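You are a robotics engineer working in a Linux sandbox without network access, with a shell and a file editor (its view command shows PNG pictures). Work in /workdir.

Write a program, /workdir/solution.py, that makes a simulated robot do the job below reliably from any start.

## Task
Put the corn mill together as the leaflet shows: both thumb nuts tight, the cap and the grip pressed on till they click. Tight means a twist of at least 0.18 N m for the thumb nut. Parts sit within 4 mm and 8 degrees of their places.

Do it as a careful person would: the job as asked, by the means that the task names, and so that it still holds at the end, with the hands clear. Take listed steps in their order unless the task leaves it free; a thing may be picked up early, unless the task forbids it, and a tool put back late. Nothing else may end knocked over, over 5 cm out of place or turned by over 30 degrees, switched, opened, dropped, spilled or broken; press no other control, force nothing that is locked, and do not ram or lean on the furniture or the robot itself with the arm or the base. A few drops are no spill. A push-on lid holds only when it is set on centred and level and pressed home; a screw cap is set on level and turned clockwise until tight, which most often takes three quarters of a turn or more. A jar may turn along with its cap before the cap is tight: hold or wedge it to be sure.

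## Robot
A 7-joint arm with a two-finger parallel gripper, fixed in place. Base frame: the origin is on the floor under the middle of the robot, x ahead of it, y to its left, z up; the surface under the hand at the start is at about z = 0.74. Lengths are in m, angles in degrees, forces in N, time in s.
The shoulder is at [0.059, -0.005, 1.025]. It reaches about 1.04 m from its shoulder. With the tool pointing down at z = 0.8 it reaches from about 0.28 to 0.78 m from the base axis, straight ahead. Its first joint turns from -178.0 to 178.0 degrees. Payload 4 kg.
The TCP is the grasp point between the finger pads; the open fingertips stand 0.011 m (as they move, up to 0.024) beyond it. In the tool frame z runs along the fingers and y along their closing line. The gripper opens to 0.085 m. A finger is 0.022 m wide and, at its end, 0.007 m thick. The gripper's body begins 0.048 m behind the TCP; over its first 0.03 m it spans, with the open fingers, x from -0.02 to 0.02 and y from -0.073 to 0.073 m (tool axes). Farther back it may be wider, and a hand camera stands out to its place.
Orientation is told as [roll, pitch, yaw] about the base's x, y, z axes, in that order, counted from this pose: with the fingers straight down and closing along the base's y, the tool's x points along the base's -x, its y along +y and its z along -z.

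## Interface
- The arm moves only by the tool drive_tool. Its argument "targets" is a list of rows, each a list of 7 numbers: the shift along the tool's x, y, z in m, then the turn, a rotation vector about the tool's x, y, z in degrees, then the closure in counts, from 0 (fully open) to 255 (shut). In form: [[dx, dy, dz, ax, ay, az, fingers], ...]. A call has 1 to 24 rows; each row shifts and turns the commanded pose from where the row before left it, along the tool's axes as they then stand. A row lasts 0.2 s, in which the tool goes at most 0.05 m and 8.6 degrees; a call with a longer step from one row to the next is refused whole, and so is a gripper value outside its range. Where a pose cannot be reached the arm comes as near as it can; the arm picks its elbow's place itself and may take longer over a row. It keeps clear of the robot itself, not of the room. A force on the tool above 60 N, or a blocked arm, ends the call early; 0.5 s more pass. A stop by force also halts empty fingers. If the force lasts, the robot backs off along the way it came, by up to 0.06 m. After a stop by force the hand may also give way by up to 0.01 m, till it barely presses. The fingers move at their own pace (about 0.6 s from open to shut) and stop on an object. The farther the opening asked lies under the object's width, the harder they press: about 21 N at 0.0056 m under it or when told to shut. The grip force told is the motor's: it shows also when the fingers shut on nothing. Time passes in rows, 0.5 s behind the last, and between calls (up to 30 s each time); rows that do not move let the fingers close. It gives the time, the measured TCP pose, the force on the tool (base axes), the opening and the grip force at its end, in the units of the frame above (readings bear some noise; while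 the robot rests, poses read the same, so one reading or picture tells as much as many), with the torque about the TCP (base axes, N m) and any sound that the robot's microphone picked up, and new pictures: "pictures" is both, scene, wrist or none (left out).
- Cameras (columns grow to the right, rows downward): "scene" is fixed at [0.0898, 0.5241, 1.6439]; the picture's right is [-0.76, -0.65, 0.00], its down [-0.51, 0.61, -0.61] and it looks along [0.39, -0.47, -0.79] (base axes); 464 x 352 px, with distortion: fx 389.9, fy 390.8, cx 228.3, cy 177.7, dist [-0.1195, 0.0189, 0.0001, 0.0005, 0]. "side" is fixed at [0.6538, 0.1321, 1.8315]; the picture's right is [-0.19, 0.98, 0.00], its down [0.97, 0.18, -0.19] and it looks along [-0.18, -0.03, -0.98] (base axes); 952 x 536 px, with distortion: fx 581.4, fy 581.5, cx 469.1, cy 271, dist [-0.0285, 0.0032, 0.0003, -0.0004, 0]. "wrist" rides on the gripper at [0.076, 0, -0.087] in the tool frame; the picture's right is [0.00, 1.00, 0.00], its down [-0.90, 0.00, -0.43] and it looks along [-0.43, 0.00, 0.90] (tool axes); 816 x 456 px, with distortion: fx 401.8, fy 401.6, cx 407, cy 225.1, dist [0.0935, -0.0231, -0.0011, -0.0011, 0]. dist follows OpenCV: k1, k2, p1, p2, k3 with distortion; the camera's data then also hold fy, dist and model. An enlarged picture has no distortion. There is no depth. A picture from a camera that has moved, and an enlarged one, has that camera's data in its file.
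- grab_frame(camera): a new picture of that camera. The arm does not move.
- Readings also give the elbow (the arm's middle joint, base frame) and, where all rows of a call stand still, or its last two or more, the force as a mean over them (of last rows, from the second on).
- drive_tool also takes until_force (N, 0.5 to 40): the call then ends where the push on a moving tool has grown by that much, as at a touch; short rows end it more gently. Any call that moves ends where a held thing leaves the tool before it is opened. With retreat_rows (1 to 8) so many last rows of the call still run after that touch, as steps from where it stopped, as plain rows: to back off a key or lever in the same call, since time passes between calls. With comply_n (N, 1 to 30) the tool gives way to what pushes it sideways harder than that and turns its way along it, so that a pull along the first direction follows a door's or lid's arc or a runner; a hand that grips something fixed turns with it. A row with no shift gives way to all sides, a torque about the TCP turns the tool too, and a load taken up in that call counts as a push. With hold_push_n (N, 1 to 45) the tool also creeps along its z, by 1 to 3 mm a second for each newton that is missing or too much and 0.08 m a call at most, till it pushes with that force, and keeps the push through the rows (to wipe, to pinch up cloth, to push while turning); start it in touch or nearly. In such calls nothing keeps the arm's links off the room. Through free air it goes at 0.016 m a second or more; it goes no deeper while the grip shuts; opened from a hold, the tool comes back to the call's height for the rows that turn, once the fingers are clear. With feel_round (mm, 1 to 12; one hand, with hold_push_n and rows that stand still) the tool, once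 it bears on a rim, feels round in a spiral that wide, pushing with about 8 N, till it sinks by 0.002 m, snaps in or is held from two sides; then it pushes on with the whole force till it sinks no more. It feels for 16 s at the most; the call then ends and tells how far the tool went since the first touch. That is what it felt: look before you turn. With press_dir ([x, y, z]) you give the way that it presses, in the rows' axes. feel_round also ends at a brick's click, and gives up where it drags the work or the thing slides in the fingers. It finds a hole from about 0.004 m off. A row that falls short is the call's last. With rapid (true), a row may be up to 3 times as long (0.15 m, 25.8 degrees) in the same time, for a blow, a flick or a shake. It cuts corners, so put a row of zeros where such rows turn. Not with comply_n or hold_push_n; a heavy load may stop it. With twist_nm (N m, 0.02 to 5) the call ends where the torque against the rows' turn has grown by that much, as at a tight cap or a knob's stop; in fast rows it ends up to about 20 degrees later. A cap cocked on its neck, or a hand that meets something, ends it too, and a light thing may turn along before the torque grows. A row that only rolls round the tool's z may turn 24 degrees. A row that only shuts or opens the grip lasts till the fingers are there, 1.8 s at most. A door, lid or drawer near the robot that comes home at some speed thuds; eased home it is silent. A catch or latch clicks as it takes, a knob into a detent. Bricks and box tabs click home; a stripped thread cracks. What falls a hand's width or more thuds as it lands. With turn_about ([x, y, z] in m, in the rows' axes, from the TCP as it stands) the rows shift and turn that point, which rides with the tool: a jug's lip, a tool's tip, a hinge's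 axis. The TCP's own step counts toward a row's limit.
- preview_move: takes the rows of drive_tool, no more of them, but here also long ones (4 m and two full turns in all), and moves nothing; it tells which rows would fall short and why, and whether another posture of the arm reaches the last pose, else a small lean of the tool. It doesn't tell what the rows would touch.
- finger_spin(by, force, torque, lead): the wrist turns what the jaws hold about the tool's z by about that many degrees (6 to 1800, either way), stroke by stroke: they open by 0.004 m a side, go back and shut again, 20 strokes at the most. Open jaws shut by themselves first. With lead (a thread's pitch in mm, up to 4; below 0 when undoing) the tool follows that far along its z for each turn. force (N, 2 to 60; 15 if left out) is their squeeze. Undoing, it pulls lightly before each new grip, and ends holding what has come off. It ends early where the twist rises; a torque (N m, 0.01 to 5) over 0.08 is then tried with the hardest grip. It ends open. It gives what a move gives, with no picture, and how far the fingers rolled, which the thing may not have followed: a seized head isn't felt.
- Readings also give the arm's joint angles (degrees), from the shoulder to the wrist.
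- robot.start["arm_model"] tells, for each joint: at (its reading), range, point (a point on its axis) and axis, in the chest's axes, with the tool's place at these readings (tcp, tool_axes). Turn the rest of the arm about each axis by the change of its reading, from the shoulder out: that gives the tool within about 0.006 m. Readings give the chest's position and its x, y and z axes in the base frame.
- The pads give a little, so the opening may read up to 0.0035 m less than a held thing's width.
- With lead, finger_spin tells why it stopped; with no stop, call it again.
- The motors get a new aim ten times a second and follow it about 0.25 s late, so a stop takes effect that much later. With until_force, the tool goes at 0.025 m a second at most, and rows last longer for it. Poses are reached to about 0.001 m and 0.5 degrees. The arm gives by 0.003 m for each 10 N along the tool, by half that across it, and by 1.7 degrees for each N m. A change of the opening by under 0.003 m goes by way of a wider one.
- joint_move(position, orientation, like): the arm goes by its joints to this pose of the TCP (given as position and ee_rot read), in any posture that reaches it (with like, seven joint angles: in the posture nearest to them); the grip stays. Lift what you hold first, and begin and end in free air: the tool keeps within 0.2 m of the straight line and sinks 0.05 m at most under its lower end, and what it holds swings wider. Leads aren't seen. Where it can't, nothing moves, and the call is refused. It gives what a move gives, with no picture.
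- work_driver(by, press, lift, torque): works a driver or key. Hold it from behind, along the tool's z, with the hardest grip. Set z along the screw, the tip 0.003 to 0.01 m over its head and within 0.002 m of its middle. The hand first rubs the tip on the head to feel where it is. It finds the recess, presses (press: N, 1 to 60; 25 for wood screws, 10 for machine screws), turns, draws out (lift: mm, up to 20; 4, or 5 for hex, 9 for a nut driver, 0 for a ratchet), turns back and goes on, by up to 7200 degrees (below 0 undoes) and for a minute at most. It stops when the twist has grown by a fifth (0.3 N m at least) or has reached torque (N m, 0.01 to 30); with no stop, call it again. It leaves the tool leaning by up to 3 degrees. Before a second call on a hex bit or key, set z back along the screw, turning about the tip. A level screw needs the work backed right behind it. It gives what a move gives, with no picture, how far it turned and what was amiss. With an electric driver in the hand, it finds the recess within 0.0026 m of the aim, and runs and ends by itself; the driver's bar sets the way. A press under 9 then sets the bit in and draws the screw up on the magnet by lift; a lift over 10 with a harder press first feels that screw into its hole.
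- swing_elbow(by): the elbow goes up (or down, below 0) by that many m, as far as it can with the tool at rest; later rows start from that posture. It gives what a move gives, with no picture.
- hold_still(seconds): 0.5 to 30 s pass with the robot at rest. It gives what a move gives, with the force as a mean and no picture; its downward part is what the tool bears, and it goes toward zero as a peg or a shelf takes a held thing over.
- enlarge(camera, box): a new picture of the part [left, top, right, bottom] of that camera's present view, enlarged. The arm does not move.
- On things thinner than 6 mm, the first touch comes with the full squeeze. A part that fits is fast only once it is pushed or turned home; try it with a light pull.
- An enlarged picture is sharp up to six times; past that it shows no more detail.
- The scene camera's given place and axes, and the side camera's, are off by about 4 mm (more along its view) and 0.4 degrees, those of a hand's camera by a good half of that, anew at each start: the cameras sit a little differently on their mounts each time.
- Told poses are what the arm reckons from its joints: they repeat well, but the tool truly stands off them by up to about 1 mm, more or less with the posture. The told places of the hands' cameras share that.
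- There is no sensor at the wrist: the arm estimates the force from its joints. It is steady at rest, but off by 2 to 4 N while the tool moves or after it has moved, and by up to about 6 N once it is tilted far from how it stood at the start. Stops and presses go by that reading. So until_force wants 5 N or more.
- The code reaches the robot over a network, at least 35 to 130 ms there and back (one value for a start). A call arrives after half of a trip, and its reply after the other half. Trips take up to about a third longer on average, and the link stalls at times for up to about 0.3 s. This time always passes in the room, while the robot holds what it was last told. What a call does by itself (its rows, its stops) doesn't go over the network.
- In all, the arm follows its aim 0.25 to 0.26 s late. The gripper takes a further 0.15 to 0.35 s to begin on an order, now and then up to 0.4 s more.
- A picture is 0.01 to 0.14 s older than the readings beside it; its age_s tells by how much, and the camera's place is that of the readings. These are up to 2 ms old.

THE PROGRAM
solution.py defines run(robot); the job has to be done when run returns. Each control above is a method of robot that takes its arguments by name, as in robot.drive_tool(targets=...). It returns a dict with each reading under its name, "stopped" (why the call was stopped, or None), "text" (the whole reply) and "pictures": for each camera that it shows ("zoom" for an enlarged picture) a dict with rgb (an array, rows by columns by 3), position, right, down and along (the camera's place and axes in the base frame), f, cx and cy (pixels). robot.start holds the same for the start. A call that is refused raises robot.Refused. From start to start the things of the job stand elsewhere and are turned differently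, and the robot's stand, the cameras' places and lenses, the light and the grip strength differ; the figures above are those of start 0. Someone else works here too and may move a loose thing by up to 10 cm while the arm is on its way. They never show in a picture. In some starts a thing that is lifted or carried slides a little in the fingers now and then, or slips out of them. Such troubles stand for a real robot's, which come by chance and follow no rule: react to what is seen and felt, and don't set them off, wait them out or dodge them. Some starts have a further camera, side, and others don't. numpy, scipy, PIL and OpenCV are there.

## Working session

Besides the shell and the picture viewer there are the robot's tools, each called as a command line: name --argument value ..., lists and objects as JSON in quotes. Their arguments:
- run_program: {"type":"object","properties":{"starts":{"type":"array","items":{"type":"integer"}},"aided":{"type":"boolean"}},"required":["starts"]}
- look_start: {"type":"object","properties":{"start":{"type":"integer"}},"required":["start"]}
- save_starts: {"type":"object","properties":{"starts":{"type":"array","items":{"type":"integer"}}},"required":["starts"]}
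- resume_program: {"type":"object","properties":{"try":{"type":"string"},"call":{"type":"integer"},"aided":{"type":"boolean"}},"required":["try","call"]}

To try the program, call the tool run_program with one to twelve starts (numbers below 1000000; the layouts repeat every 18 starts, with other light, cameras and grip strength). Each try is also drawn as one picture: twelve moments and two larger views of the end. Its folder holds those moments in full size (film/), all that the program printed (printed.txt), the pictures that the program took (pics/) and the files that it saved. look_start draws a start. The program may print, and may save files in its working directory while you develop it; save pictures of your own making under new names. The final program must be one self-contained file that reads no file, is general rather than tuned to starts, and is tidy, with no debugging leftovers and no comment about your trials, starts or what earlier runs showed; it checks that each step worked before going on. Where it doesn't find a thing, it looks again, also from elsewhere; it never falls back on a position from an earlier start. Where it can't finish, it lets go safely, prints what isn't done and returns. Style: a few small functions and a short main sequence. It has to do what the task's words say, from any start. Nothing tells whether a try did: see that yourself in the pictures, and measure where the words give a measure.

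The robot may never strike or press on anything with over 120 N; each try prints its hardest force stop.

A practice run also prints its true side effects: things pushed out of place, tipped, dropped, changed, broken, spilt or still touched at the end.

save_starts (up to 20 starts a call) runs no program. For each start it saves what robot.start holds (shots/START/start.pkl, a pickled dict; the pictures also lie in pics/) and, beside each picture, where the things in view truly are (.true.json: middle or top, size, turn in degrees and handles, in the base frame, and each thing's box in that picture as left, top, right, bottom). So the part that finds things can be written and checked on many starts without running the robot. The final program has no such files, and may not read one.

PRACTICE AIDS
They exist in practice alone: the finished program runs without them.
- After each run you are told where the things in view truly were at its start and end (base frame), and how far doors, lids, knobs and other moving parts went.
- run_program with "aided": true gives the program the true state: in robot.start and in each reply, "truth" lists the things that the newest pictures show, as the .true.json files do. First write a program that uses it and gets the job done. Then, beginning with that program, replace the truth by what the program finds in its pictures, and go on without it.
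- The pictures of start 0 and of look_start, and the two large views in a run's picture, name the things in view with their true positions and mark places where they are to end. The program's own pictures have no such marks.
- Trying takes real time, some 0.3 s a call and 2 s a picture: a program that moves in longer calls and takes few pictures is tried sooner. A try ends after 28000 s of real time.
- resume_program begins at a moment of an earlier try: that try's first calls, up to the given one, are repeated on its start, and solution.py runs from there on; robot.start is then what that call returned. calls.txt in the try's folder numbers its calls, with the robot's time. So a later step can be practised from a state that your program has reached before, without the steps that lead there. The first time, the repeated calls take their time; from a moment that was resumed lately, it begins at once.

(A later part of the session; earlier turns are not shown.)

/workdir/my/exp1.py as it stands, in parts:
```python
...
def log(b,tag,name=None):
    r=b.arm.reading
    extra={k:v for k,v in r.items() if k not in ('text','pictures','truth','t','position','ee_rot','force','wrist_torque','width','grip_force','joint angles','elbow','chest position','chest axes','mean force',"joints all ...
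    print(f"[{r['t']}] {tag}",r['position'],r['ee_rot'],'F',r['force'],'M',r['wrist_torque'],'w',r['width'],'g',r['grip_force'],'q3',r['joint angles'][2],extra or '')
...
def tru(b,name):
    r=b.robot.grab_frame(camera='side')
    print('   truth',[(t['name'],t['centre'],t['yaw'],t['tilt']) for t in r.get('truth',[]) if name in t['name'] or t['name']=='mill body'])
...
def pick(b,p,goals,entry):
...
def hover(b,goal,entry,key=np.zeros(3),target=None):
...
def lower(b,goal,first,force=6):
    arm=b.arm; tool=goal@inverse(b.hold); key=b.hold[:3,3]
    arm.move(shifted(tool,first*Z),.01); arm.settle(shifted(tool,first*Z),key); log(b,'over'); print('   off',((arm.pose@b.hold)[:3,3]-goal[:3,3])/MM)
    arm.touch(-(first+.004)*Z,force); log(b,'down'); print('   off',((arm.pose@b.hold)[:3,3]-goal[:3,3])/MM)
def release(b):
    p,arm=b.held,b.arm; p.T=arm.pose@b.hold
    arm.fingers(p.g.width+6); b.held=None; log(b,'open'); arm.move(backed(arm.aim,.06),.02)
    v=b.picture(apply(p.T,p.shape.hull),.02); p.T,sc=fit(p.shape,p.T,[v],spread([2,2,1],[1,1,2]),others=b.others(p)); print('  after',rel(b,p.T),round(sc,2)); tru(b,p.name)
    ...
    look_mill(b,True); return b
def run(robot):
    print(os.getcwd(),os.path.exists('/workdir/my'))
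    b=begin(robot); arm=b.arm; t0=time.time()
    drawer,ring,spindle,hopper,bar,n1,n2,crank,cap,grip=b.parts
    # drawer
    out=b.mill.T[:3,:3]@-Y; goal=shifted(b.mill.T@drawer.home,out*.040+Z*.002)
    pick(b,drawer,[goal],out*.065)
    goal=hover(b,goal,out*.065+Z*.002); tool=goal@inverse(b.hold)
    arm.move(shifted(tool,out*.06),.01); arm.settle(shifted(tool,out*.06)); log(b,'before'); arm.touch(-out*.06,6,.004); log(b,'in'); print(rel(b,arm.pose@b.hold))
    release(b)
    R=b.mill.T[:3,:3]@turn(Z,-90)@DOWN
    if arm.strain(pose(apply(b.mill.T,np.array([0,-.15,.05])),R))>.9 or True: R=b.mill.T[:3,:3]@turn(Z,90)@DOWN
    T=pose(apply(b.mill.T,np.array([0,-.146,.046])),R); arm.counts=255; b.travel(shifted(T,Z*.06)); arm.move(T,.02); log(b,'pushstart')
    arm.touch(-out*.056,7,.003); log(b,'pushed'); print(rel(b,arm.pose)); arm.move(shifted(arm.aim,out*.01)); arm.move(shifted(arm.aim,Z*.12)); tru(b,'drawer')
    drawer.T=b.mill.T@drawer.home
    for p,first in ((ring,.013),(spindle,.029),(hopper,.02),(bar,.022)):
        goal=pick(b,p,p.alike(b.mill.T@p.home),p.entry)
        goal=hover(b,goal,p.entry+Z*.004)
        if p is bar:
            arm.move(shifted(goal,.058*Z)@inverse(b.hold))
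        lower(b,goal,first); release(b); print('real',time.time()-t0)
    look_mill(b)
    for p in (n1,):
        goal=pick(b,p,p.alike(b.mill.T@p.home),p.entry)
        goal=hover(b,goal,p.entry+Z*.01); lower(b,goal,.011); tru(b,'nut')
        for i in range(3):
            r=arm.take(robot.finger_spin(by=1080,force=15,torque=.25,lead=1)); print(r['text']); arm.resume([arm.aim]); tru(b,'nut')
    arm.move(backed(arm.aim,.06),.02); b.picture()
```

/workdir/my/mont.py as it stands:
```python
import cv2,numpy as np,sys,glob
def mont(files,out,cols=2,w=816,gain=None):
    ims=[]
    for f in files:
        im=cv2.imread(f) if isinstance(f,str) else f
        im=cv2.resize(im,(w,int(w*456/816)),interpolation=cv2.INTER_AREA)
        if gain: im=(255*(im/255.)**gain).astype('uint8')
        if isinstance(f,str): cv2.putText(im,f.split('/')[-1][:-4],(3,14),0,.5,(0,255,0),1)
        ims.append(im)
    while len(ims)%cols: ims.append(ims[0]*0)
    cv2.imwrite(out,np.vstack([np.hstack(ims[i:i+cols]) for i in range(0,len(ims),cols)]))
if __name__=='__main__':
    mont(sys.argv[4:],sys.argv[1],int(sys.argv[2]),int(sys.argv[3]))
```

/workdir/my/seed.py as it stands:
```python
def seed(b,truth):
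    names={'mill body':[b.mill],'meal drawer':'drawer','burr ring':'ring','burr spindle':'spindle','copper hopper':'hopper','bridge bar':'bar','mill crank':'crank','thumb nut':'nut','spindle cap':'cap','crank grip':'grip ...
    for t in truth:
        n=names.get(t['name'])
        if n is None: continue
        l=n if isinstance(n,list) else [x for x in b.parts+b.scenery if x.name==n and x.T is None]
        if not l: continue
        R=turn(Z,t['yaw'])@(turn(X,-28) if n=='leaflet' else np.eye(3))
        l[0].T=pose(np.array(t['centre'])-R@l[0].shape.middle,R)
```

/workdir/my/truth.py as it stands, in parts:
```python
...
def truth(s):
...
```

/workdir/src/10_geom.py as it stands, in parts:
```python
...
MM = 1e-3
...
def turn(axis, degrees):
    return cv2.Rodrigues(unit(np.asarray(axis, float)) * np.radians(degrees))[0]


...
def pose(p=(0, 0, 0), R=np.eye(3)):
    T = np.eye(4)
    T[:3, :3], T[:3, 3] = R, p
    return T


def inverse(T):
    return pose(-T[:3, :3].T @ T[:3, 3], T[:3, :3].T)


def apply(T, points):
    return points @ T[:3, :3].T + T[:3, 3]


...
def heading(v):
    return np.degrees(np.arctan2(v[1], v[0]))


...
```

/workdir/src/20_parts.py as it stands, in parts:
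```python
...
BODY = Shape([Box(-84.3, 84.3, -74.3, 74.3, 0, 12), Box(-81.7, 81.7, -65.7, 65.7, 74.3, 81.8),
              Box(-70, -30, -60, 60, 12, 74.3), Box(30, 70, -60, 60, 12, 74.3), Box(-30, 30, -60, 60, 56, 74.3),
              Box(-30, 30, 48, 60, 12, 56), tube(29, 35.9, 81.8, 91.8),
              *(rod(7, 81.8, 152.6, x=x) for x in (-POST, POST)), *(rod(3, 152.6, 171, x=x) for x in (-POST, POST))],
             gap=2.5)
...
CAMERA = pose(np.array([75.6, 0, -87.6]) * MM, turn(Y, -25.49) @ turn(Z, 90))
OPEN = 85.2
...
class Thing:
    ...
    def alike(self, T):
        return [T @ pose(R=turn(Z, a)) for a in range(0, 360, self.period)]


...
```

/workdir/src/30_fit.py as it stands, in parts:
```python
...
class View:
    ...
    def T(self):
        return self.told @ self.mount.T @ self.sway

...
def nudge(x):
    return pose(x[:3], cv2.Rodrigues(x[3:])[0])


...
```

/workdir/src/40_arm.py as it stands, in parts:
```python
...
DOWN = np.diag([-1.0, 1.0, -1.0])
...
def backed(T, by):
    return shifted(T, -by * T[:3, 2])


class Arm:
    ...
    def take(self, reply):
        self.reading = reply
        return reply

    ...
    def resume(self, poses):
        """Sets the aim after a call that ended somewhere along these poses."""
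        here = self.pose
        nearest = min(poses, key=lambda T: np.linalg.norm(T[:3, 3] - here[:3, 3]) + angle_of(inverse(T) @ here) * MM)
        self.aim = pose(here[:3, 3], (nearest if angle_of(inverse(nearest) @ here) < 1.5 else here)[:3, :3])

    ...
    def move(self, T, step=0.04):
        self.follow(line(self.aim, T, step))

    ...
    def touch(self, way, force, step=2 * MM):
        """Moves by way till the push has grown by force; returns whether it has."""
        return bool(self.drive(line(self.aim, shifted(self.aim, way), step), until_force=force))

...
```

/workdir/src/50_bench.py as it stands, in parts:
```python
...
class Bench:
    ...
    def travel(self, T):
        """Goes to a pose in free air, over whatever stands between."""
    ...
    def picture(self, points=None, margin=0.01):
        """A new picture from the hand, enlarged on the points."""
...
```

View /workdir/my/leaf.png

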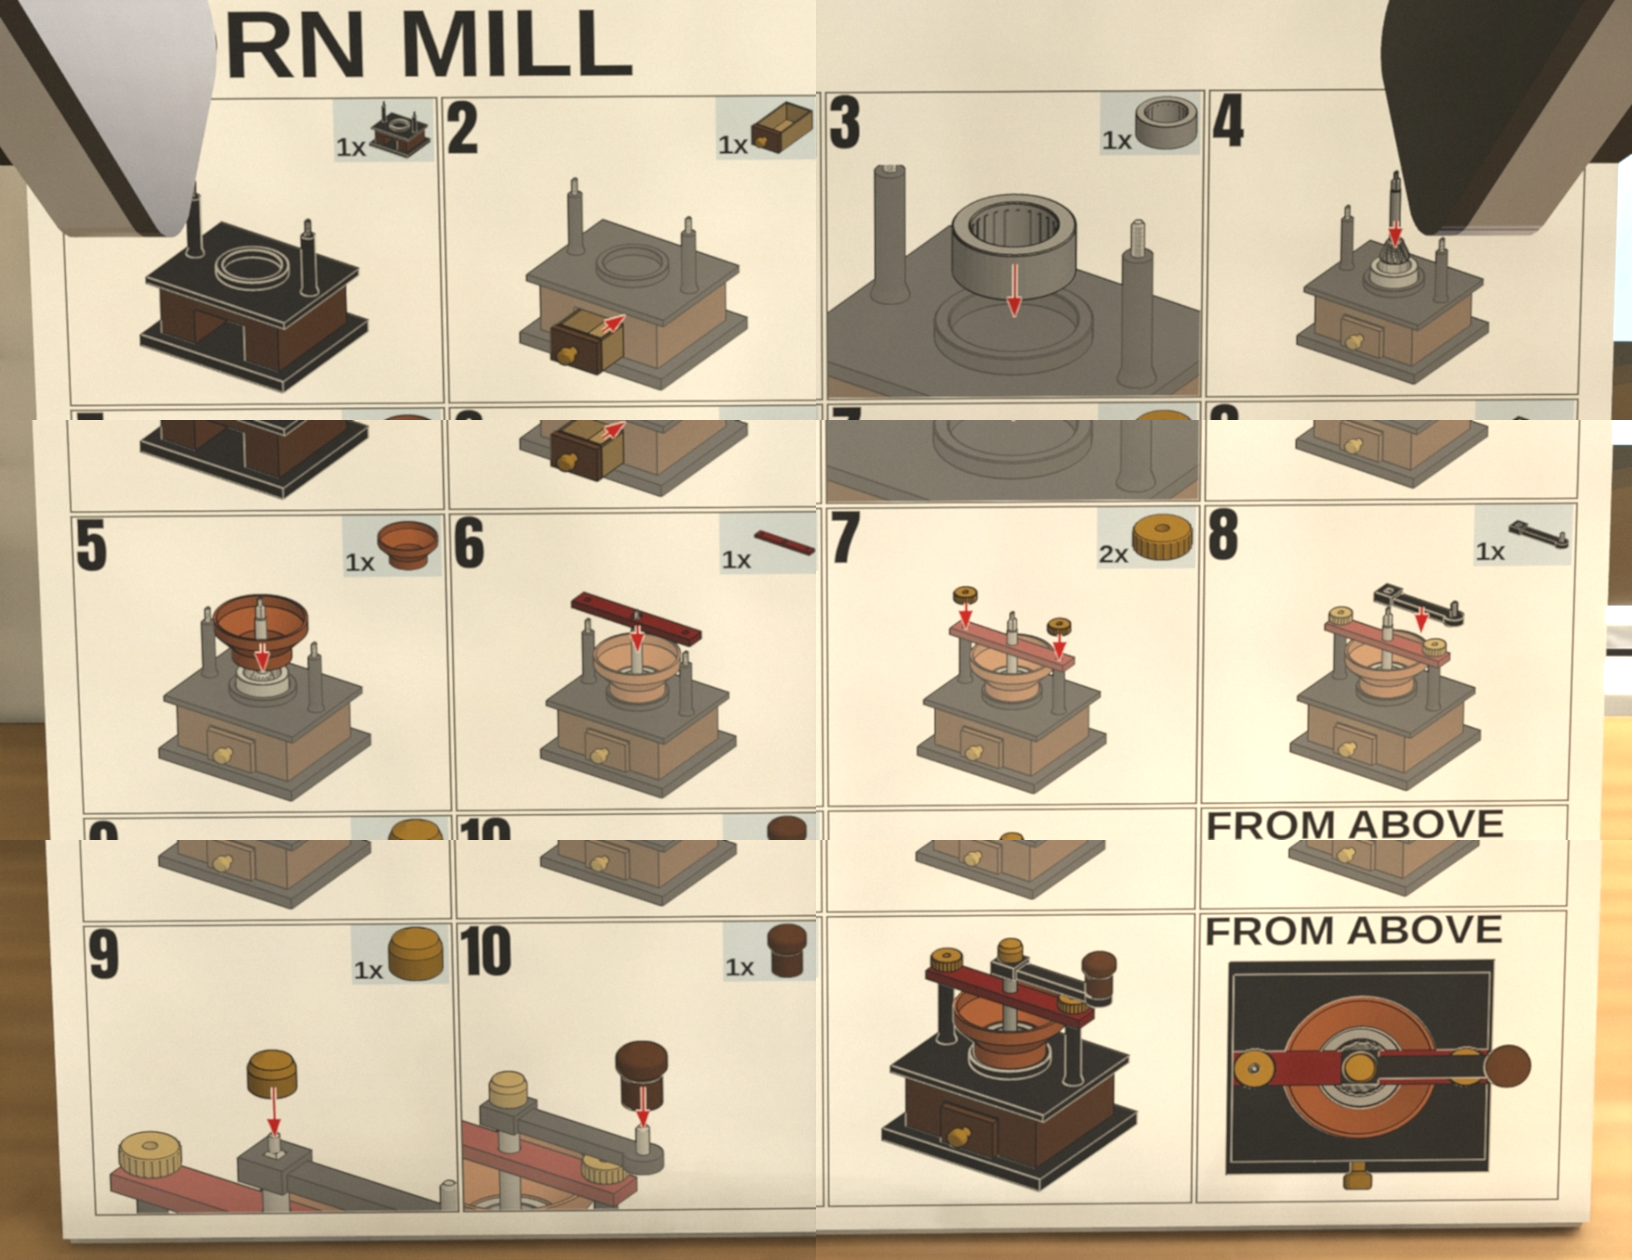

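```bash
cd /workdir && python3 - <<'E'
s=open('my/exp1.py').read()
i=s.index('def run(robot):')
open('my/expbase.py','w').write(s[:i])
E
cat > my/exp2.py <<'E'
def run(robot):
    st=pickle.load(open('/workdir/shots/12/start.pkl','rb'))
    print(list(robot.start))
    r=robot.hold_still(seconds=.5); robot.start={**st,**r}
    b=Bench(robot); b.lens=st['pictures']['wrist']; arm=b.arm
    import sys; sys.path.insert(0,'/workdir/my'); from truth import truth
    seed(b,truth(12))
    b.mount.T=nudge(np.r_[np.array([-0.592,1.174,2.259])*MM,np.radians([.181,.158,-.017])])
    b.mill.T=pose([0.5483,0.1035,0.7398],turn(Z,-144.5))
    drawer,ring,spindle,hopper,bar,n1,n2,crank,cap,grip=b.parts
    n2.T=pose([.475,-.053,.74]); 
    for p in (drawer,ring,spindle,hopper,bar,n1): p.T=b.mill.T@p.home
    arm.counts=int(3*(OPEN-42)); arm.move(backed(arm.aim,.06),.02)
    for p in (n2,):
        goal=pick(b,p,p.alike(b.mill.T@p.home),p.entry)
        goal=hover(b,goal,p.entry+Z*.01); lower(b,goal,.011); tru(b,'nut')
        for i in range(5):
            r=arm.take(robot.finger_spin(by=1800,force=15,torque=.25,lead=1.25)); log(b,'spin'); print(r['stopped']); arm.resume([arm.aim]); tru(b,'nut')
            if r['stopped']: break
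        b.held=None; p.T=b.mill.T@p.home
    arm.counts=int(3*(OPEN-42)); arm.move(backed(arm.aim,.06),.02)
    # spindle top from several sides
    c=apply(b.mill.T,np.array([0,0,.19])); az=heading(c-b.arm.shoulder); vs=[]
    arm.counts=0
    for yaw,tilt in ((az+90,0),(az+90,45),(az+180,30),(az+230,50)):
        R=turn(Z,yaw)@turn(Y,tilt)@DOWN; T=pose(c,R@CAMERA[:3,:3])@pose([0,0,-.2])@inverse(CAMERA)
        try:
            b.travel(T); vs.append(b.picture(c[None],.03)); b.picture(apply(b.mill.T,BODY.hull))
        except Trouble as e: print(e)
    tru(b,'spindle')
    p=crank
    goal=pick(b,p,[b.mill.T@p.home],p.entry)
    goal=hover(b,goal,p.entry+Z*.004); lower(b,goal,.030); release(b)
    for p,first in ((cap,.018),(grip,.024)):
        goal=pick(b,p,p.alike(b.mill.T@p.home) if p is cap else p.alike(crank.T@pose([.095,0,.01])),p.entry)
        goal=hover(b,goal,p.entry+Z*.004,target=crank); lower(b,goal,first); tru(b,p.name)
        for f in (8,8,8):
            arm.touch(-.006*Z,f,.001); log(b,'press'); print('   off',((arm.pose@b.hold)[:3,3]-goal[:3,3])/MM); tru(b,p.name)
            if 'click' in arm.reading['text']: break
        release(b)
    arm.move(backed(arm.aim,.06),.02); b.picture()
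E
my/build.sh my/seed.py my/expbase.py my/exp2.py; cat my/build.sh
```

```text
#!/bin/bash
# build.sh extra files...
cd /workdir; cat src/[0-8]*.py "$@" > solution.py; python3 -m py_compile solution.py
```

resume_program --try "007_start12" --call 148 --aided true

```text
start 12: the program ran to its end; ended at 616 s after 109 calls; force stops 0; side effects: none; picture: runs/008_start12/film.png
truly, at the start (base frame, m): mill body middle [0.548, 0.101, 0.825], turned -145.0 degrees; meal drawer middle [0.444, 0.384, 0.76], turned -171.0 degrees; burr ring middle [0.721, 0.145, 0.753], turned -67.0 degrees; burr spindle middle [0.55, 0.471, 0.815], turned -154.0 degrees; copper hopper middle [0.653, 0.347, 0.778], turned 104.0 degrees; bridge bar middle [0.735, -0.093, 0.757], turned -94.0 degrees; mill crank middle [0.642, -0.213, 0.767], turned -77.0 degrees; thumb nut middle [0.46, -0.205, 0.747], turned 119.0 degrees; thumb nut middle [0.475, -0.053, 0.747], turned -121.0 degrees; spindle cap middle [0.522, -0.325, 0.749], turned 118.0 degrees; crank grip middle [0.457, -0.101, 0.761], turned 10.0 degrees; hopper board middle [0.615, 0.379, 0.746], turned -91.0 degrees
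truly, at the end (base frame, m): mill body middle [0.548, 0.101, 0.825], turned -145.0 degrees; meal drawer middle [0.534, 0.122, 0.774], turned -145.0 degrees; burr ring middle [0.548, 0.102, 0.835], turned -40.0 degrees; burr spindle middle [0.548, 0.102, 0.885], turned -146.0 degrees; copper hopper middle [0.548, 0.102, 0.858], turned 81.0 degrees; bridge bar middle [0.548, 0.102, 0.897], turned -144.0 degrees; mill crank middle [0.509, 0.074, 0.936], turned -144.0 degrees; thumb nut middle [0.603, 0.141, 0.909], turned -15.0 degrees; thumb nut middle [0.493, 0.062, 0.913], turned 135.0 degrees; spindle cap middle [0.548, 0.102, 0.948], turned 171.0 degrees; crank grip middle [0.47, 0.047, 0.951], turned -39.0 degrees; crank board middle [0.615, -0.16, 0.746], turned -90.0 degrees
03 g 39.9 q3 -46.3 
[596.5] hover [0.4698, 0.0488, 1.0085] [0.6, 0.8, -144.0] F [-0.6, 1.9, -0.2] M [-0.28, -0.15, -0.02] w 0.03 g 40.1 q3 -49.6 
  in hand [-1.21  0.01  0.57] [-0.1 -0.  -0. ] 0.7
  mill now [ 0.16  0.24 -0.01] yaw -0.0 tilt 0.0 0.44
  target [-1.8000e-01 -4.1000e-01  1.8115e+02] yaw 0.5 tilt 0.8 0.76
[601.6] over [0.4718, 0.0495, 1.0017] [0.7, 0.8, -143.7] F [-0.2, 1.5, 0.1] M [-0.26, 0.0, -0.01] w 0.03 g 40.0 q3 -49.2 
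   off [ 0.38897535  0.8647807  23.41111521]
[605.2] down [0.4718, 0.0492, 0.9783] [0.7, 0.8, -143.7] F [-0.3, 0.5, 0.9] M [-0.12, 0.09, 0.27] w 0.03 g 39.4 q3 -48.1 {'heard': 'snap', 'stopped in row 15': "the force on the tool changed by as much as was asked; the commanded pose now lies on the row's line, as far along as the tool got"}
   off [0.38897535 0.5647807  0.01111521]
   truth [('mill body', [0.548, 0.101, 0.825], -145.0, 0), ('crank grip', [0.471, 0.048, 0.952], -39.0, 1)]
[607.2] press [0.4717, 0.0492, 0.9783] [0.7, 0.8, -143.7] F [-0.3, 0.5, 0.7] M [-0.05, 0.2, 0.05] w 0.03 g 39.9 q3 -48.0 {'stopped in row 6': "the force on the tool changed by as much as was asked; the commanded pose now lies on the row's line, as far along as the tool got"}
   off [0.28897535 0.5647807  0.01111521]
   truth [('mill body', [0.548, 0.101, 0.825], -145.0, 0), ('crank grip', [0.471, 0.048, 0.952], -39.0, 1)]
[609.1] press [0.4719, 0.0493, 0.9783] [0.7, 0.8, -143.7] F [0.3, 0.6, 0.6] M [-0.03, 0.27, 0.05] w 0.03 g 39.2 q3 -48.0 {'stopped in row 6': "the force on the tool changed by as much as was asked; the commanded pose now lies on the row's line, as far along as the tool got"}
   off [0.48897535 0.6647807  0.01111521]
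   truth [('mill body', [0.548, 0.101, 0.825], -145.0, 0), ('crank grip', [0.471, 0.048, 0.952], -39.0, 1)]
[611.0] press [0.4716, 0.0493, 0.9783] [0.7, 0.8, -143.7] F [0.3, 0.3, 0.7] M [-0.18, 0.26, 0.1] w 0.03 g 40.2 q3 -47.9 {'stopped in row 6': "the force on the tool changed by as much as was asked; the commanded pose now lies on the row's line, as far along as the tool got"}
   off [0.18897535 0.6647807  0.01111521]
   truth [('mill body', [0.548, 0.101, 0.825], -145.0, 0), ('crank grip', [0.471, 0.048, 0.952], -39.0, 1)]
[612.3] open [0.4727, 0.0497, 0.9781] [0.7, 0.8, -143.7] F [0.5, 0.6, 0.1] M [-0.3, 0.32, 0.03] w 0.036 g 0.0 q3 -47.8 
  after [9.5490e+01 1.6000e-01 1.8999e+02] yaw 0.7 tilt 0.8 0.77
   truth [('mill body', [0.548, 0.101, 0.825], -145.0, 0), ('crank grip', [0.47, 0.047, 0.951], -39.0, 1)]
```

```bash
cd /workdir; cat runs/008_start12/printed.txt | cut -c1-260; ls runs/008_start12/pics | grep zoom.png
```

```text
['stopped', 'text', 't', 'position', 'ee_rot', 'force', 'wrist_torque', 'width', 'grip_force', 'joint angles', 'elbow', 'chest position', 'chest axes', 'taken', 'truth', 'pictures', 'arm_model']
nut seen [-0.3237872   1.64814053 -0.09128827] 0.7539964614091764 lean 0
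[407.4] at [0.476, -0.0535, 0.7727] [0.7, 0.3, -150.3] F [-0.2, -1.6, 14.4] M [-0.75, 0.07, 0.2] w 0.0424 g 2.7 q3 -35.5 
[409.1] shut [0.4782, -0.0564, 0.775] [1.4, 0.2, -150.3] F [1.9, -6.2, 16.8] M [-0.78, -0.05, 0.08] w 0.0281 g 39.8 q3 -35.1 
[410.3] lift [0.4742, -0.0511, 0.7861] [0.0, -0.1, -149.9] F [0.1, 0.4, -0.9] M [0.04, -0.03, 0.14] w 0.0281 g 39.7 q3 -38.4 
[413.5] hover [0.4931, 0.0645, 0.9617] [0.7, 0.2, -144.9] F [0.5, 0.7, 0.4] M [-0.22, 0.09, -0.04] w 0.0281 g 39.7 q3 -51.5 
  in hand [-0.87 -0.33 -0.07] [ 1.  -0.7  0. ] 0.67
  mill now [0.31 0.29 0.03] yaw -0.0 tilt 0.0 0.63
[414.8] over [0.493, 0.0637, 0.946] [1.8, 0.8, -145.0] F [0.2, 0.9, 1.0] M [-0.3, 0.15, 0.13] w 0.0281 g 40.0 q3 -50.5 
   off [ 0.0759989  -0.21604587 11.02795665]
[416.4] down [0.4939, 0.0644, 0.943] [1.8, 0.9, -145.0] F [-0.2, 1.0, 1.4] M [-0.12, -0.01, 0.07] w 0.0276 g 39.8 q3 -50.1 {'stopped in row 5': "the force on the tool changed by as much as was asked; the commanded pose now lies on the row's line, as far along 
   off [1.02274236 0.51668424 8.0266756 ]
   truth [('mill body', [0.548, 0.101, 0.825], -145.0, 0), ('thumb nut', [0.603, 0.141, 0.909], -15.0, 0), ('thumb nut', [0.493, 0.062, 0.915], -108.0, 0)]
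[507.3] spin [0.4914, 0.0624, 0.9446] [0.9, 2.0, -178.1] F [0.5, 1.7, 0.1] M [-0.21, -0.03, 0.11] w 0.0 g 21.0 q3 15.1 {'fingers rolled': 861.0, 'strokes': 7}
the grip shut on nothing
   truth [('mill body', [0.548, 0.101, 0.825], -145.0, 0), ('thumb nut', [0.603, 0.141, 0.909], -15.0, 0), ('thumb nut', [0.493, 0.062, 0.913], 135.0, 0)]
   truth [('mill body', [0.548, 0.101, 0.825], -145.0, 0), ('burr spindle', [0.549, 0.102, 0.885], -146.0, 0), ('spindle cap', [0.522, -0.325, 0.749], 118.0, 0)]
crank seen [ 0.04776685  1.79162349 -0.01476445] 0.7578982302731949 lean 0
[531.9] at [0.632, -0.1644, 0.7767] [0.1, 0.2, -77.0] F [0.6, 2.2, -0.4] M [-0.57, 0.07, 0.05] w 0.0379 g 0.0 q3 -7.6 
[533.1] shut [0.632, -0.1645, 0.777] [0.1, 0.1, -77.1] F [0.6, 1.5, 0.1] M [-0.38, 0.13, 0.04] w 0.024 g 39.7 q3 -7.7 
[534.3] lift [0.6316, -0.1643, 0.7977] [0.1, 0.3, -77.0] F [0.0, 1.8, -2.5] M [-0.45, 0.13, 0.18] w 0.024 g 39.9 q3 -8.1 
[538.6] hover [0.5491, 0.1048, 0.9827] [0.1, 0.1, -144.1] F [0.6, 0.9, -1.5] M [-0.05, -0.07, -0.05] w 0.024 g 39.8 q3 3.5 
  in hand [-2.02 -0.25  2.13] [0.2 0.9 0.4] 0.85
  mill now [-0.12  0.14 -0.05] yaw 0.0 tilt 0.0 0.61
[540.5] over [0.55, 0.1042, 0.9763] [0.3, -0.9, -144.1] F [0.7, 1.4, -1.3] M [-0.38, -0.01, -0.02] w 0.024 g 39.9 q3 3.7 
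   off [-0.2230365  -0.17813929 30.08357788]
[544.9] down [0.5502, 0.1042, 0.9472] [0.3, -0.9, -144.1] F [0.2, 1.0, 0.1] M [-0.25, -0.11, 0.02] w 0.024 g 39.8 q3 3.4 {'stopped in row 18': "the force on the tool changed by as much as was asked; the commanded pose now lies on the row's line, as far along a
   off [-0.0230365  -0.17813929  0.98357788]
[546.1] open [0.5502, 0.1042, 0.9472] [0.3, -0.9, -144.1] F [0.6, 1.4, 0.4] M [-0.43, 0.05, -0.02] w 0.0295 g 0.1 q3 3.4 
  after [-9.0000e-02  4.1000e-01  1.8115e+02] yaw -0.2 tilt 0.8 0.75
   truth [('mill body', [0.548, 0.101, 0.825], -145.0, 0), ('mill crank', [0.51, 0.075, 0.936], -145.0, 1), ('crank grip', [0.457, -0.101, 0.761], 10.0, 0), ('crank board', [0.615, -0.16, 0.746], -90.0, 0)]
cap seen [0.6351901  2.35831906 0.07749609] 0.8567550595844453 lean 0
[556.2] at [0.5229, -0.323, 0.7669] [-0.2, 0.0, 118.1] F [0.0, -0.1, 0.7] M [0.05, -0.14, 0.22] w 0.0355 g 0.0 q3 23.8 
[557.4] shut [0.5227, -0.323, 0.7667] [-0.2, -0.1, 118.1] F [-0.3, 0.4, 0.6] M [0.0, -0.05, 0.09] w 0.0221 g 39.9 q3 23.8 
[558.6] lift [0.5233, -0.3228, 0.7868] [-0.2, 0.0, 118.1] F [0.4, 0.4, 0.5] M [-0.09, 0.09, -0.1] w 0.0221 g 39.9 q3 24.4 
[563.8] hover [0.5479, 0.1031, 0.9864] [-0.2, 0.1, 170.8] F [0.0, 1.0, -0.4] M [-0.33, 0.08, -0.02] w 0.0221 g 40.3 q3 13.2 
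  in hand [ 1.03  0.07 -0.71] [ 0.2  2.4 -0. ] 0.92
  mill now [ 0.01  0.82 -0.02] yaw -0.1 tilt 0.0 0.49
  target [-2.1000e-01 -5.0000e-02  1.8087e+02] yaw 0.4 tilt 1.1 0.73
[569.1] over [0.5468, 0.1035, 0.9799] [0.4, -2.0, 171.3] F [-0.2, 1.5, -0.7] M [-0.15, -0.05, 0.09] w 0.0221 g 40.2 q3 12.9 
   off [-0.85975977 -0.0595575  18.45537503]
[571.9] down [0.548, 0.103, 0.966] [0.4, -2.0, 171.3] F [0.2, 1.3, 1.4] M [-0.12, 0.03, -0.09] w 0.0221 g 39.4 q3 12.7 {'stopped in row 11': "the force on the tool changed by as much as was asked; the commanded pose now lies on the row's line, as far along as 
   off [ 0.34024023 -0.5595575   4.55537503]
   truth [('mill body', [0.548, 0.101, 0.825], -145.0, 0), ('spindle cap', [0.549, 0.102, 0.949], 171.0, 2)]
[574.3] press [0.5481, 0.1027, 0.9647] [0.4, -1.8, 171.2] F [0.9, 1.5, -0.8] M [-0.25, 0.08, -0.13] w 0.0221 g 39.8 q3 12.7 {'heard': 'snap', 'stopped in row 7': "the force on the tool changed by as much as was asked; the commanded pose now lies on the row's l
   off [ 0.53167888 -0.87382218  3.25575245]
   truth [('mill body', [0.548, 0.101, 0.825], -145.0, 0), ('spindle cap', [0.548, 0.102, 0.948], 171.0, 0)]
[576.3] press [0.5481, 0.1029, 0.9648] [0.5, -2.2, 171.2] F [0.6, 1.4, 0.7] M [-0.26, 0.15, 0.09] w 0.0221 g 39.7 q3 12.7 {'stopped in row 7': "the force on the tool changed by as much as was asked; the commanded pose now lies on the row's line, as far along a
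   off [ 0.34090569 -0.69127813  3.35575417]
   truth [('mill body', [0.548, 0.101, 0.825], -145.0, 0), ('spindle cap', [0.548, 0.102, 0.948], 171.0, 1)]
[578.5] press [0.548, 0.1029, 0.9648] [0.5, -2.2, 171.2] F [0.7, 1.5, 0.8] M [-0.16, 0.15, 0.04] w 0.0221 g 39.7 q3 12.6 {'stopped in row 7': "the force on the tool changed by as much as was asked; the commanded pose now lies on the row's line, as far along as
   off [ 0.24090569 -0.69127813  3.35575417]
   truth [('mill body', [0.548, 0.101, 0.825], -145.0, 0), ('spindle cap', [0.548, 0.102, 0.948], 171.0, 1)]
[579.8] open [0.5481, 0.1029, 0.9648] [0.5, -2.2, 171.2] F [0.6, 1.5, 0.7] M [-0.24, 0.1, 0.02] w 0.0281 g 0.0 q3 12.6 
  after [ -0.29   0.22 198.81] yaw -44.4 tilt 0.6 0.81
   truth [('mill body', [0.548, 0.101, 0.825], -145.0, 0), ('spindle cap', [0.548, 0.102, 0.948], 171.0, 0)]
grip seen [ 0.51874694  1.95751662 -0.04308824] 0.7877985250287418 lean 0
[590.0] at [0.4572, -0.0985, 0.7876] [0.1, 0.1, -94.8] F [0.5, 1.2, 0.3] M [-0.24, 0.18, 0.1] w 0.0439 g 0.1 q3 -44.1 
[591.4] shut [0.4572, -0.0988, 0.7878] [0.1, 0.1, -94.8] F [0.7, 1.2, 0.1] M [-0.14, 0.24, 0.16] w 0.03 g 39.7 q3 -44.1 
[592.6] lift [0.4577, -0.0992, 0.808] [0.0, 0.1, -94.8] F [1.4, 1.2, -0.3] M [-0.21, 0.18, -0.02] w 0.03 g 39.9 q3 -46.3 
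[596.5] hover [0.4698, 0.0488, 1.0085] [0.6, 0.8, -144.0] F [-0.6, 1.9, -0.2] M [-0.28, -0.15, -0.02] w 0.03 g 40.1 q3 -49.6 
  in hand [-1.21  0.01  0.57] [-0.1 -0.  -0. ] 0.7
  mill now [ 0.16  0.24 -0.01] yaw -0.0 tilt 0.0 0.44
  target [-1.8000e-01 -4.1000e-01  1.8115e+02] yaw 0.5 tilt 0.8 0.76
[601.6] over [0.4718, 0.0495, 1.0017] [0.7, 0.8, -143.7] F [-0.2, 1.5, 0.1] M [-0.26, 0.0, -0.01] w 0.03 g 40.0 q3 -49.2 
   off [ 0.38897535  0.8647807  23.41111521]
[605.2] down [0.4718, 0.0492, 0.9783] [0.7, 0.8, -143.7] F [-0.3, 0.5, 0.9] M [-0.12, 0.09, 0.27] w 0.03 g 39.4 q3 -48.1 {'heard': 'snap', 'stopped in row 15': "the force on the tool changed by as much as was asked; the commanded pose now lies on the row's lin
   off [0.38897535 0.5647807  0.01111521]
   truth [('mill body', [0.548, 0.101, 0.825], -145.0, 0), ('crank grip', [0.471, 0.048, 0.952], -39.0, 1)]
[607.2] press [0.4717, 0.0492, 0.9783] [0.7, 0.8, -143.7] F [-0.3, 0.5, 0.7] M [-0.05, 0.2, 0.05] w 0.03 g 39.9 q3 -48.0 {'stopped in row 6': "the force on the tool changed by as much as was asked; the commanded pose now lies on the row's line, as far along as
   off [0.28897535 0.5647807  0.01111521]
   truth [('mill body', [0.548, 0.101, 0.825], -145.0, 0), ('crank grip', [0.471, 0.048, 0.952], -39.0, 1)]
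[609.1] press [0.4719, 0.0493, 0.9783] [0.7, 0.8, -143.7] F [0.3, 0.6, 0.6] M [-0.03, 0.27, 0.05] w 0.03 g 39.2 q3 -48.0 {'stopped in row 6': "the force on the tool changed by as much as was asked; the commanded pose now lies on the row's line, as far along as
   off [0.48897535 0.6647807  0.01111521]
   truth [('mill body', [0.548, 0.101, 0.825], -145.0, 0), ('crank grip', [0.471, 0.048, 0.952], -39.0, 1)]
[611.0] press [0.4716, 0.0493, 0.9783] [0.7, 0.8, -143.7] F [0.3, 0.3, 0.7] M [-0.18, 0.26, 0.1] w 0.03 g 40.2 q3 -47.9 {'stopped in row 6': "the force on the tool changed by as much as was asked; the commanded pose now lies on the row's line, as far along as 
   off [0.18897535 0.6647807  0.01111521]
   truth [('mill body', [0.548, 0.101, 0.825], -145.0, 0), ('crank grip', [0.471, 0.048, 0.952], -39.0, 1)]
[612.3] open [0.4727, 0.0497, 0.9781] [0.7, 0.8, -143.7] F [0.5, 0.6, 0.1] M [-0.3, 0.32, 0.03] w 0.036 g 0.0 q3 -47.8 
  after [9.5490e+01 1.6000e-01 1.8999e+02] yaw 0.7 tilt 0.8 0.77
   truth [('mill body', [0.548, 0.101, 0.825], -145.0, 0), ('crank grip', [0.47, 0.047, 0.951], -39.0, 1)]
181_zoom.png
188_zoom.png
197_zoom.png
198_zoom.png
200_zoom.png
201_zoom.png
203_zoom.png
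204_zoom.png
206_zoom.png
207_zoom.png
210_zoom.png
222_zoom.png
228_zoom.png
231_zoom.png
241_zoom.png
258_zoom.png
261_zoom.png
270_zoom.png
287_zoom.png
290_zoom.png
```

View /workdir/my/side_0.png

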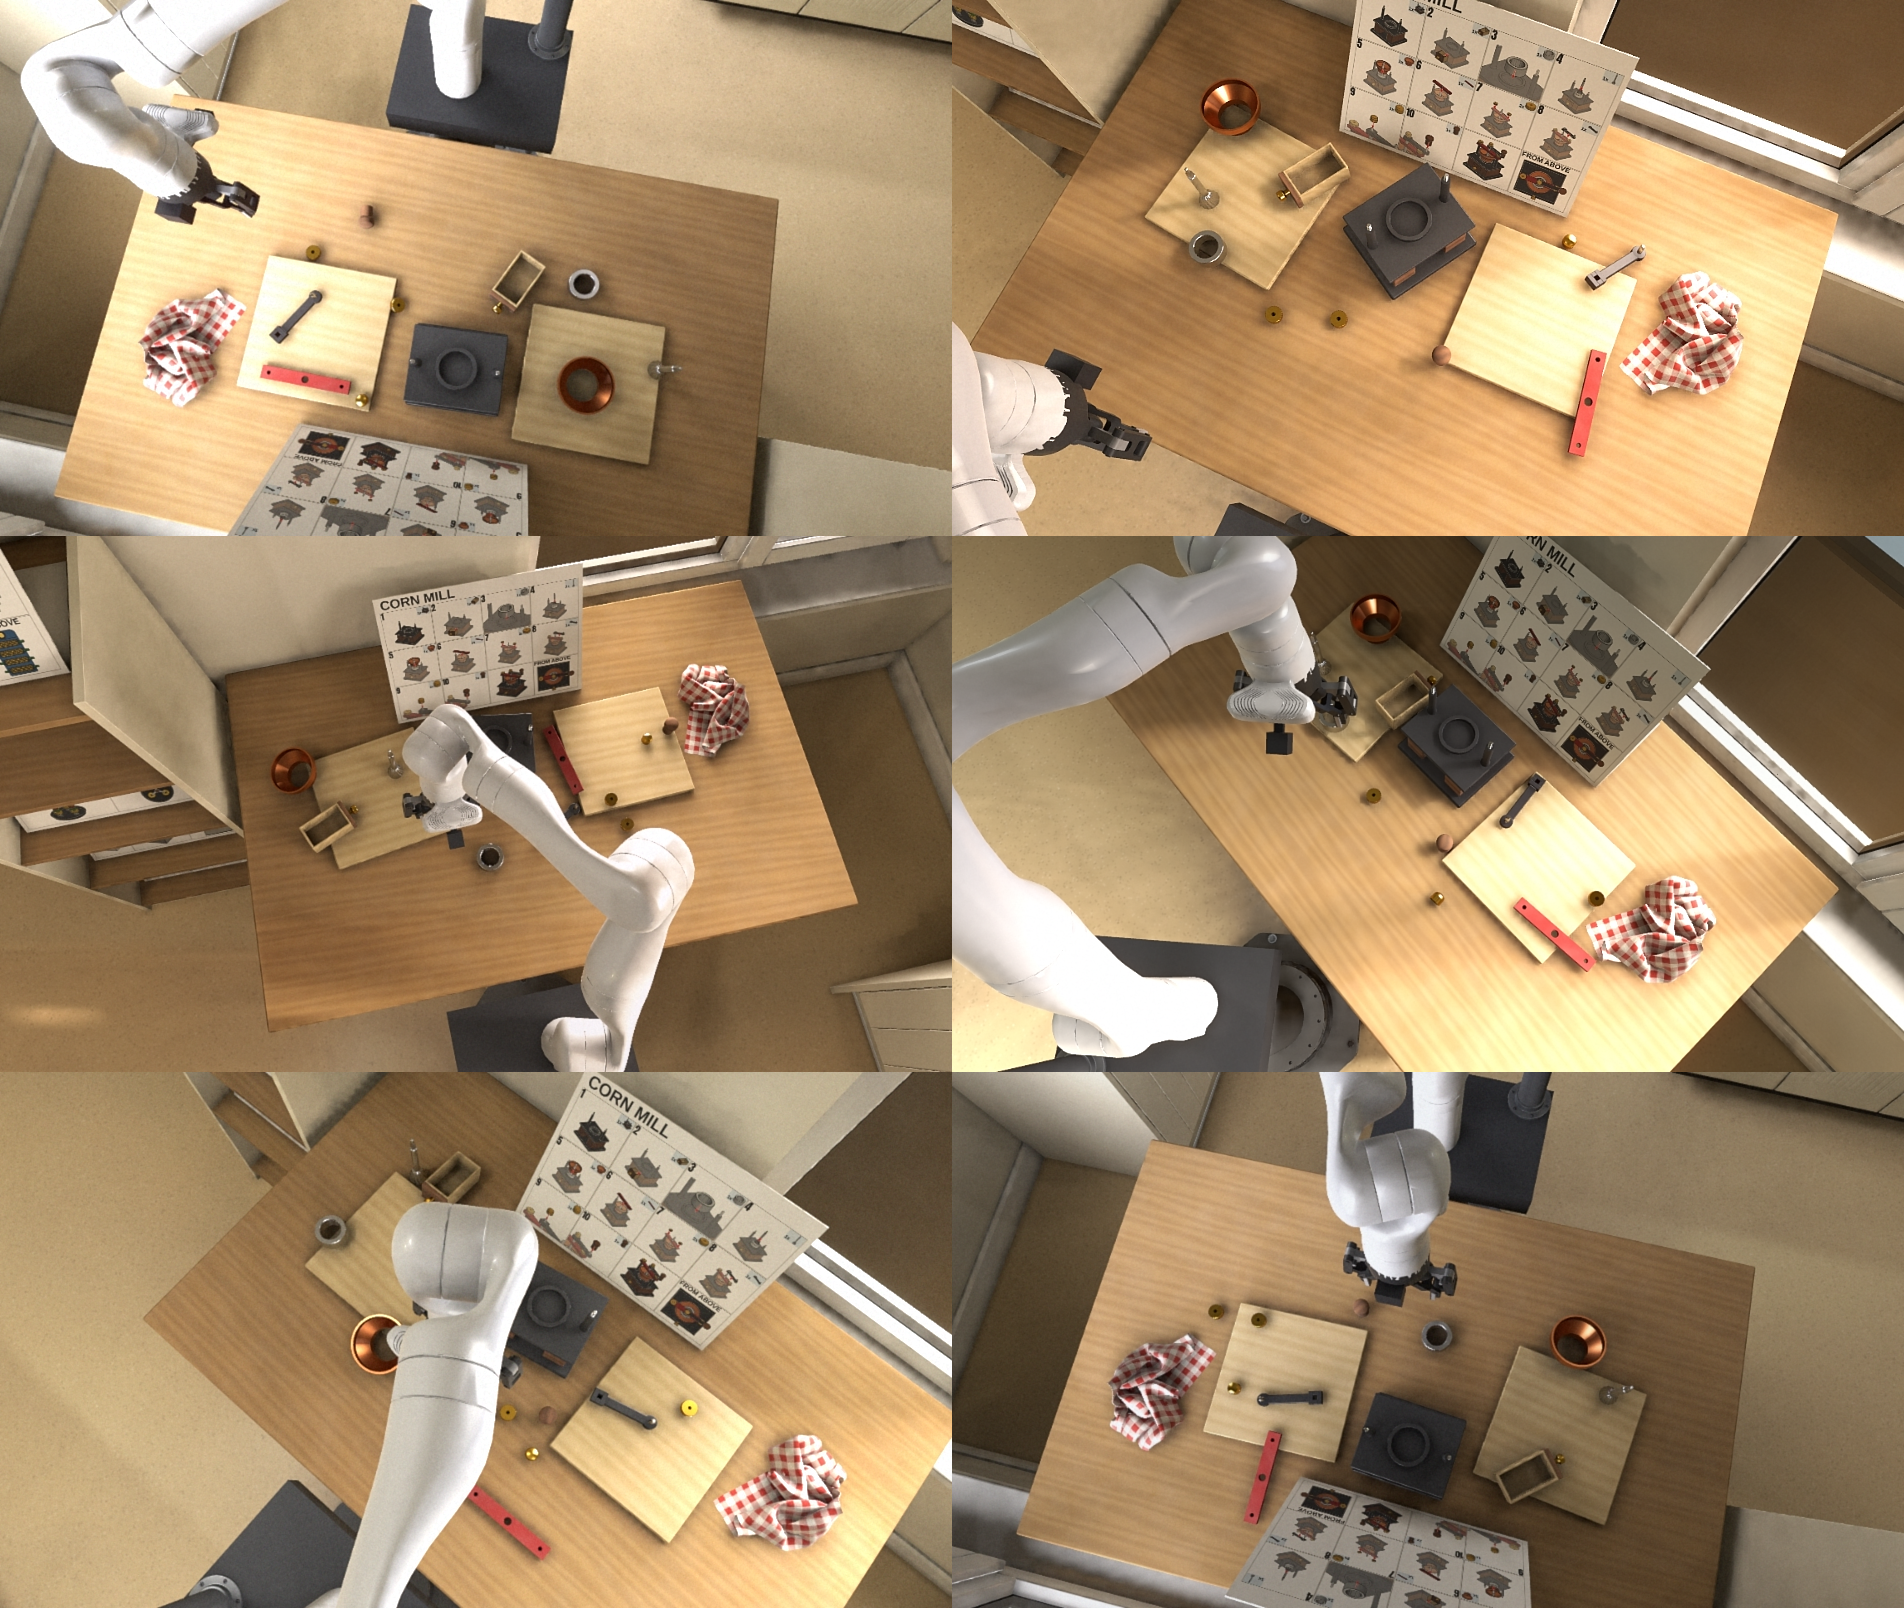

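```bash
cd /workdir && python3 my/mont.py my/m.png 2 800 runs/008_start12/pics/{197,200,203,206,198,201}_zoom.png; cat shots/2/pics/000_side.true.json | head -60
```

```text
{"time_s": 0.0, "things": [{"name": "mill body", "centre": [0.67, 0.01, 0.825], "size": [0.17, 0.15, 0.171], "yaw": 81.0, "tilt": 0, "foot_top_z": [0.74, 0.911], "box": [466, 177, 536, 238]}, {"name": "meal drawer", "centre": [0.581, 0.375, 0.772], "size": [0.056, 0.122, 0.04], "yaw": 24.0, "tilt": 0, "foot_top_z": [0.752, 0.792], "box": [299, 264, 358, 317]}, {"name": "burr ring", "centre": [0.448, 0.066, 0.753], "size": [0.056, 0.056, 0.026], "yaw": -70.0, "tilt": 0, "foot_top_z": [0.74, 0.766], "box": [477, 308, 503, 336]}, {"name": "burr spindle", "centre": [0.677, 0.226, 0.815], "size": [0.035, 0.035, 0.126], "yaw": 116.0, "tilt": 0, "foot_top_z": [0.752, 0.878], "box": [388, 214, 403, 243]}, {"name": "copper hopper", "centre": [0.708, 0.431, 0.774], "size": [0.102, 0.102, 0.052], "yaw": 50.0, "tilt": 16, "foot_top_z": [0.729, 0.818], "box": [270, 211, 317, 259]}, {"name": "bridge bar", "centre": [0.629, -0.136, 0.754], "size": [0.164, 0.024, 0.01], "yaw": -170.0, "tilt": 22, "foot_top_z": [0.74, 0.767], "box": [542, 189, 584, 259]}, {"name": "mill crank", "centre": [0.495, -0.092, 0.755], "size": [0.119, 0.024, 0.03], "yaw": -61.0, "tilt": 0, "foot_top_z": [0.74, 0.77], "box": [563, 267, 580, 284]}, {"name": "thumb nut", "centre": [0.46, -0.235, 0.747], "size": [0.028, 0.028, 0.015], "yaw": 107.0, "tilt": 0, "foot_top_z": [0.74, 0.755], "box": [620, 282, 634, 295]}, {"name": "thumb nut", "centre": [0.518, -0.212, 0.759], "size": [0.028, 0.028, 0.015], "yaw": -122.0, "tilt": 0, "foot_top_z": [0.752, 0.767], "box": [604, 257, 618, 270]}, {"name": "spindle cap", "centre": [0.637, -0.326, 0.761],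 "size": [0.022, 0.022, 0.019], "yaw": 138.0, "tilt": 0, "foot_top_z": [0.752, 0.771], "box": [641, 197, 653, 209]}, {"name": "crank grip", "centre": [0.651, -0.379, 0.773], "size": [0.03, 0.03, 0.042], "yaw": -54.0, "tilt": 0, "foot_top_z": [0.752, 0.794], "box": [662, 181, 679, 199]}, {"name": "hopper board", "centre": [0.631, 0.275, 0.746], "size": [0.25, 0.25, 0.012], "yaw": -82.0, "tilt": 0, "foot_top_z": [0.74, 0.752], "box": [305, 191, 450, 333]}]}
```

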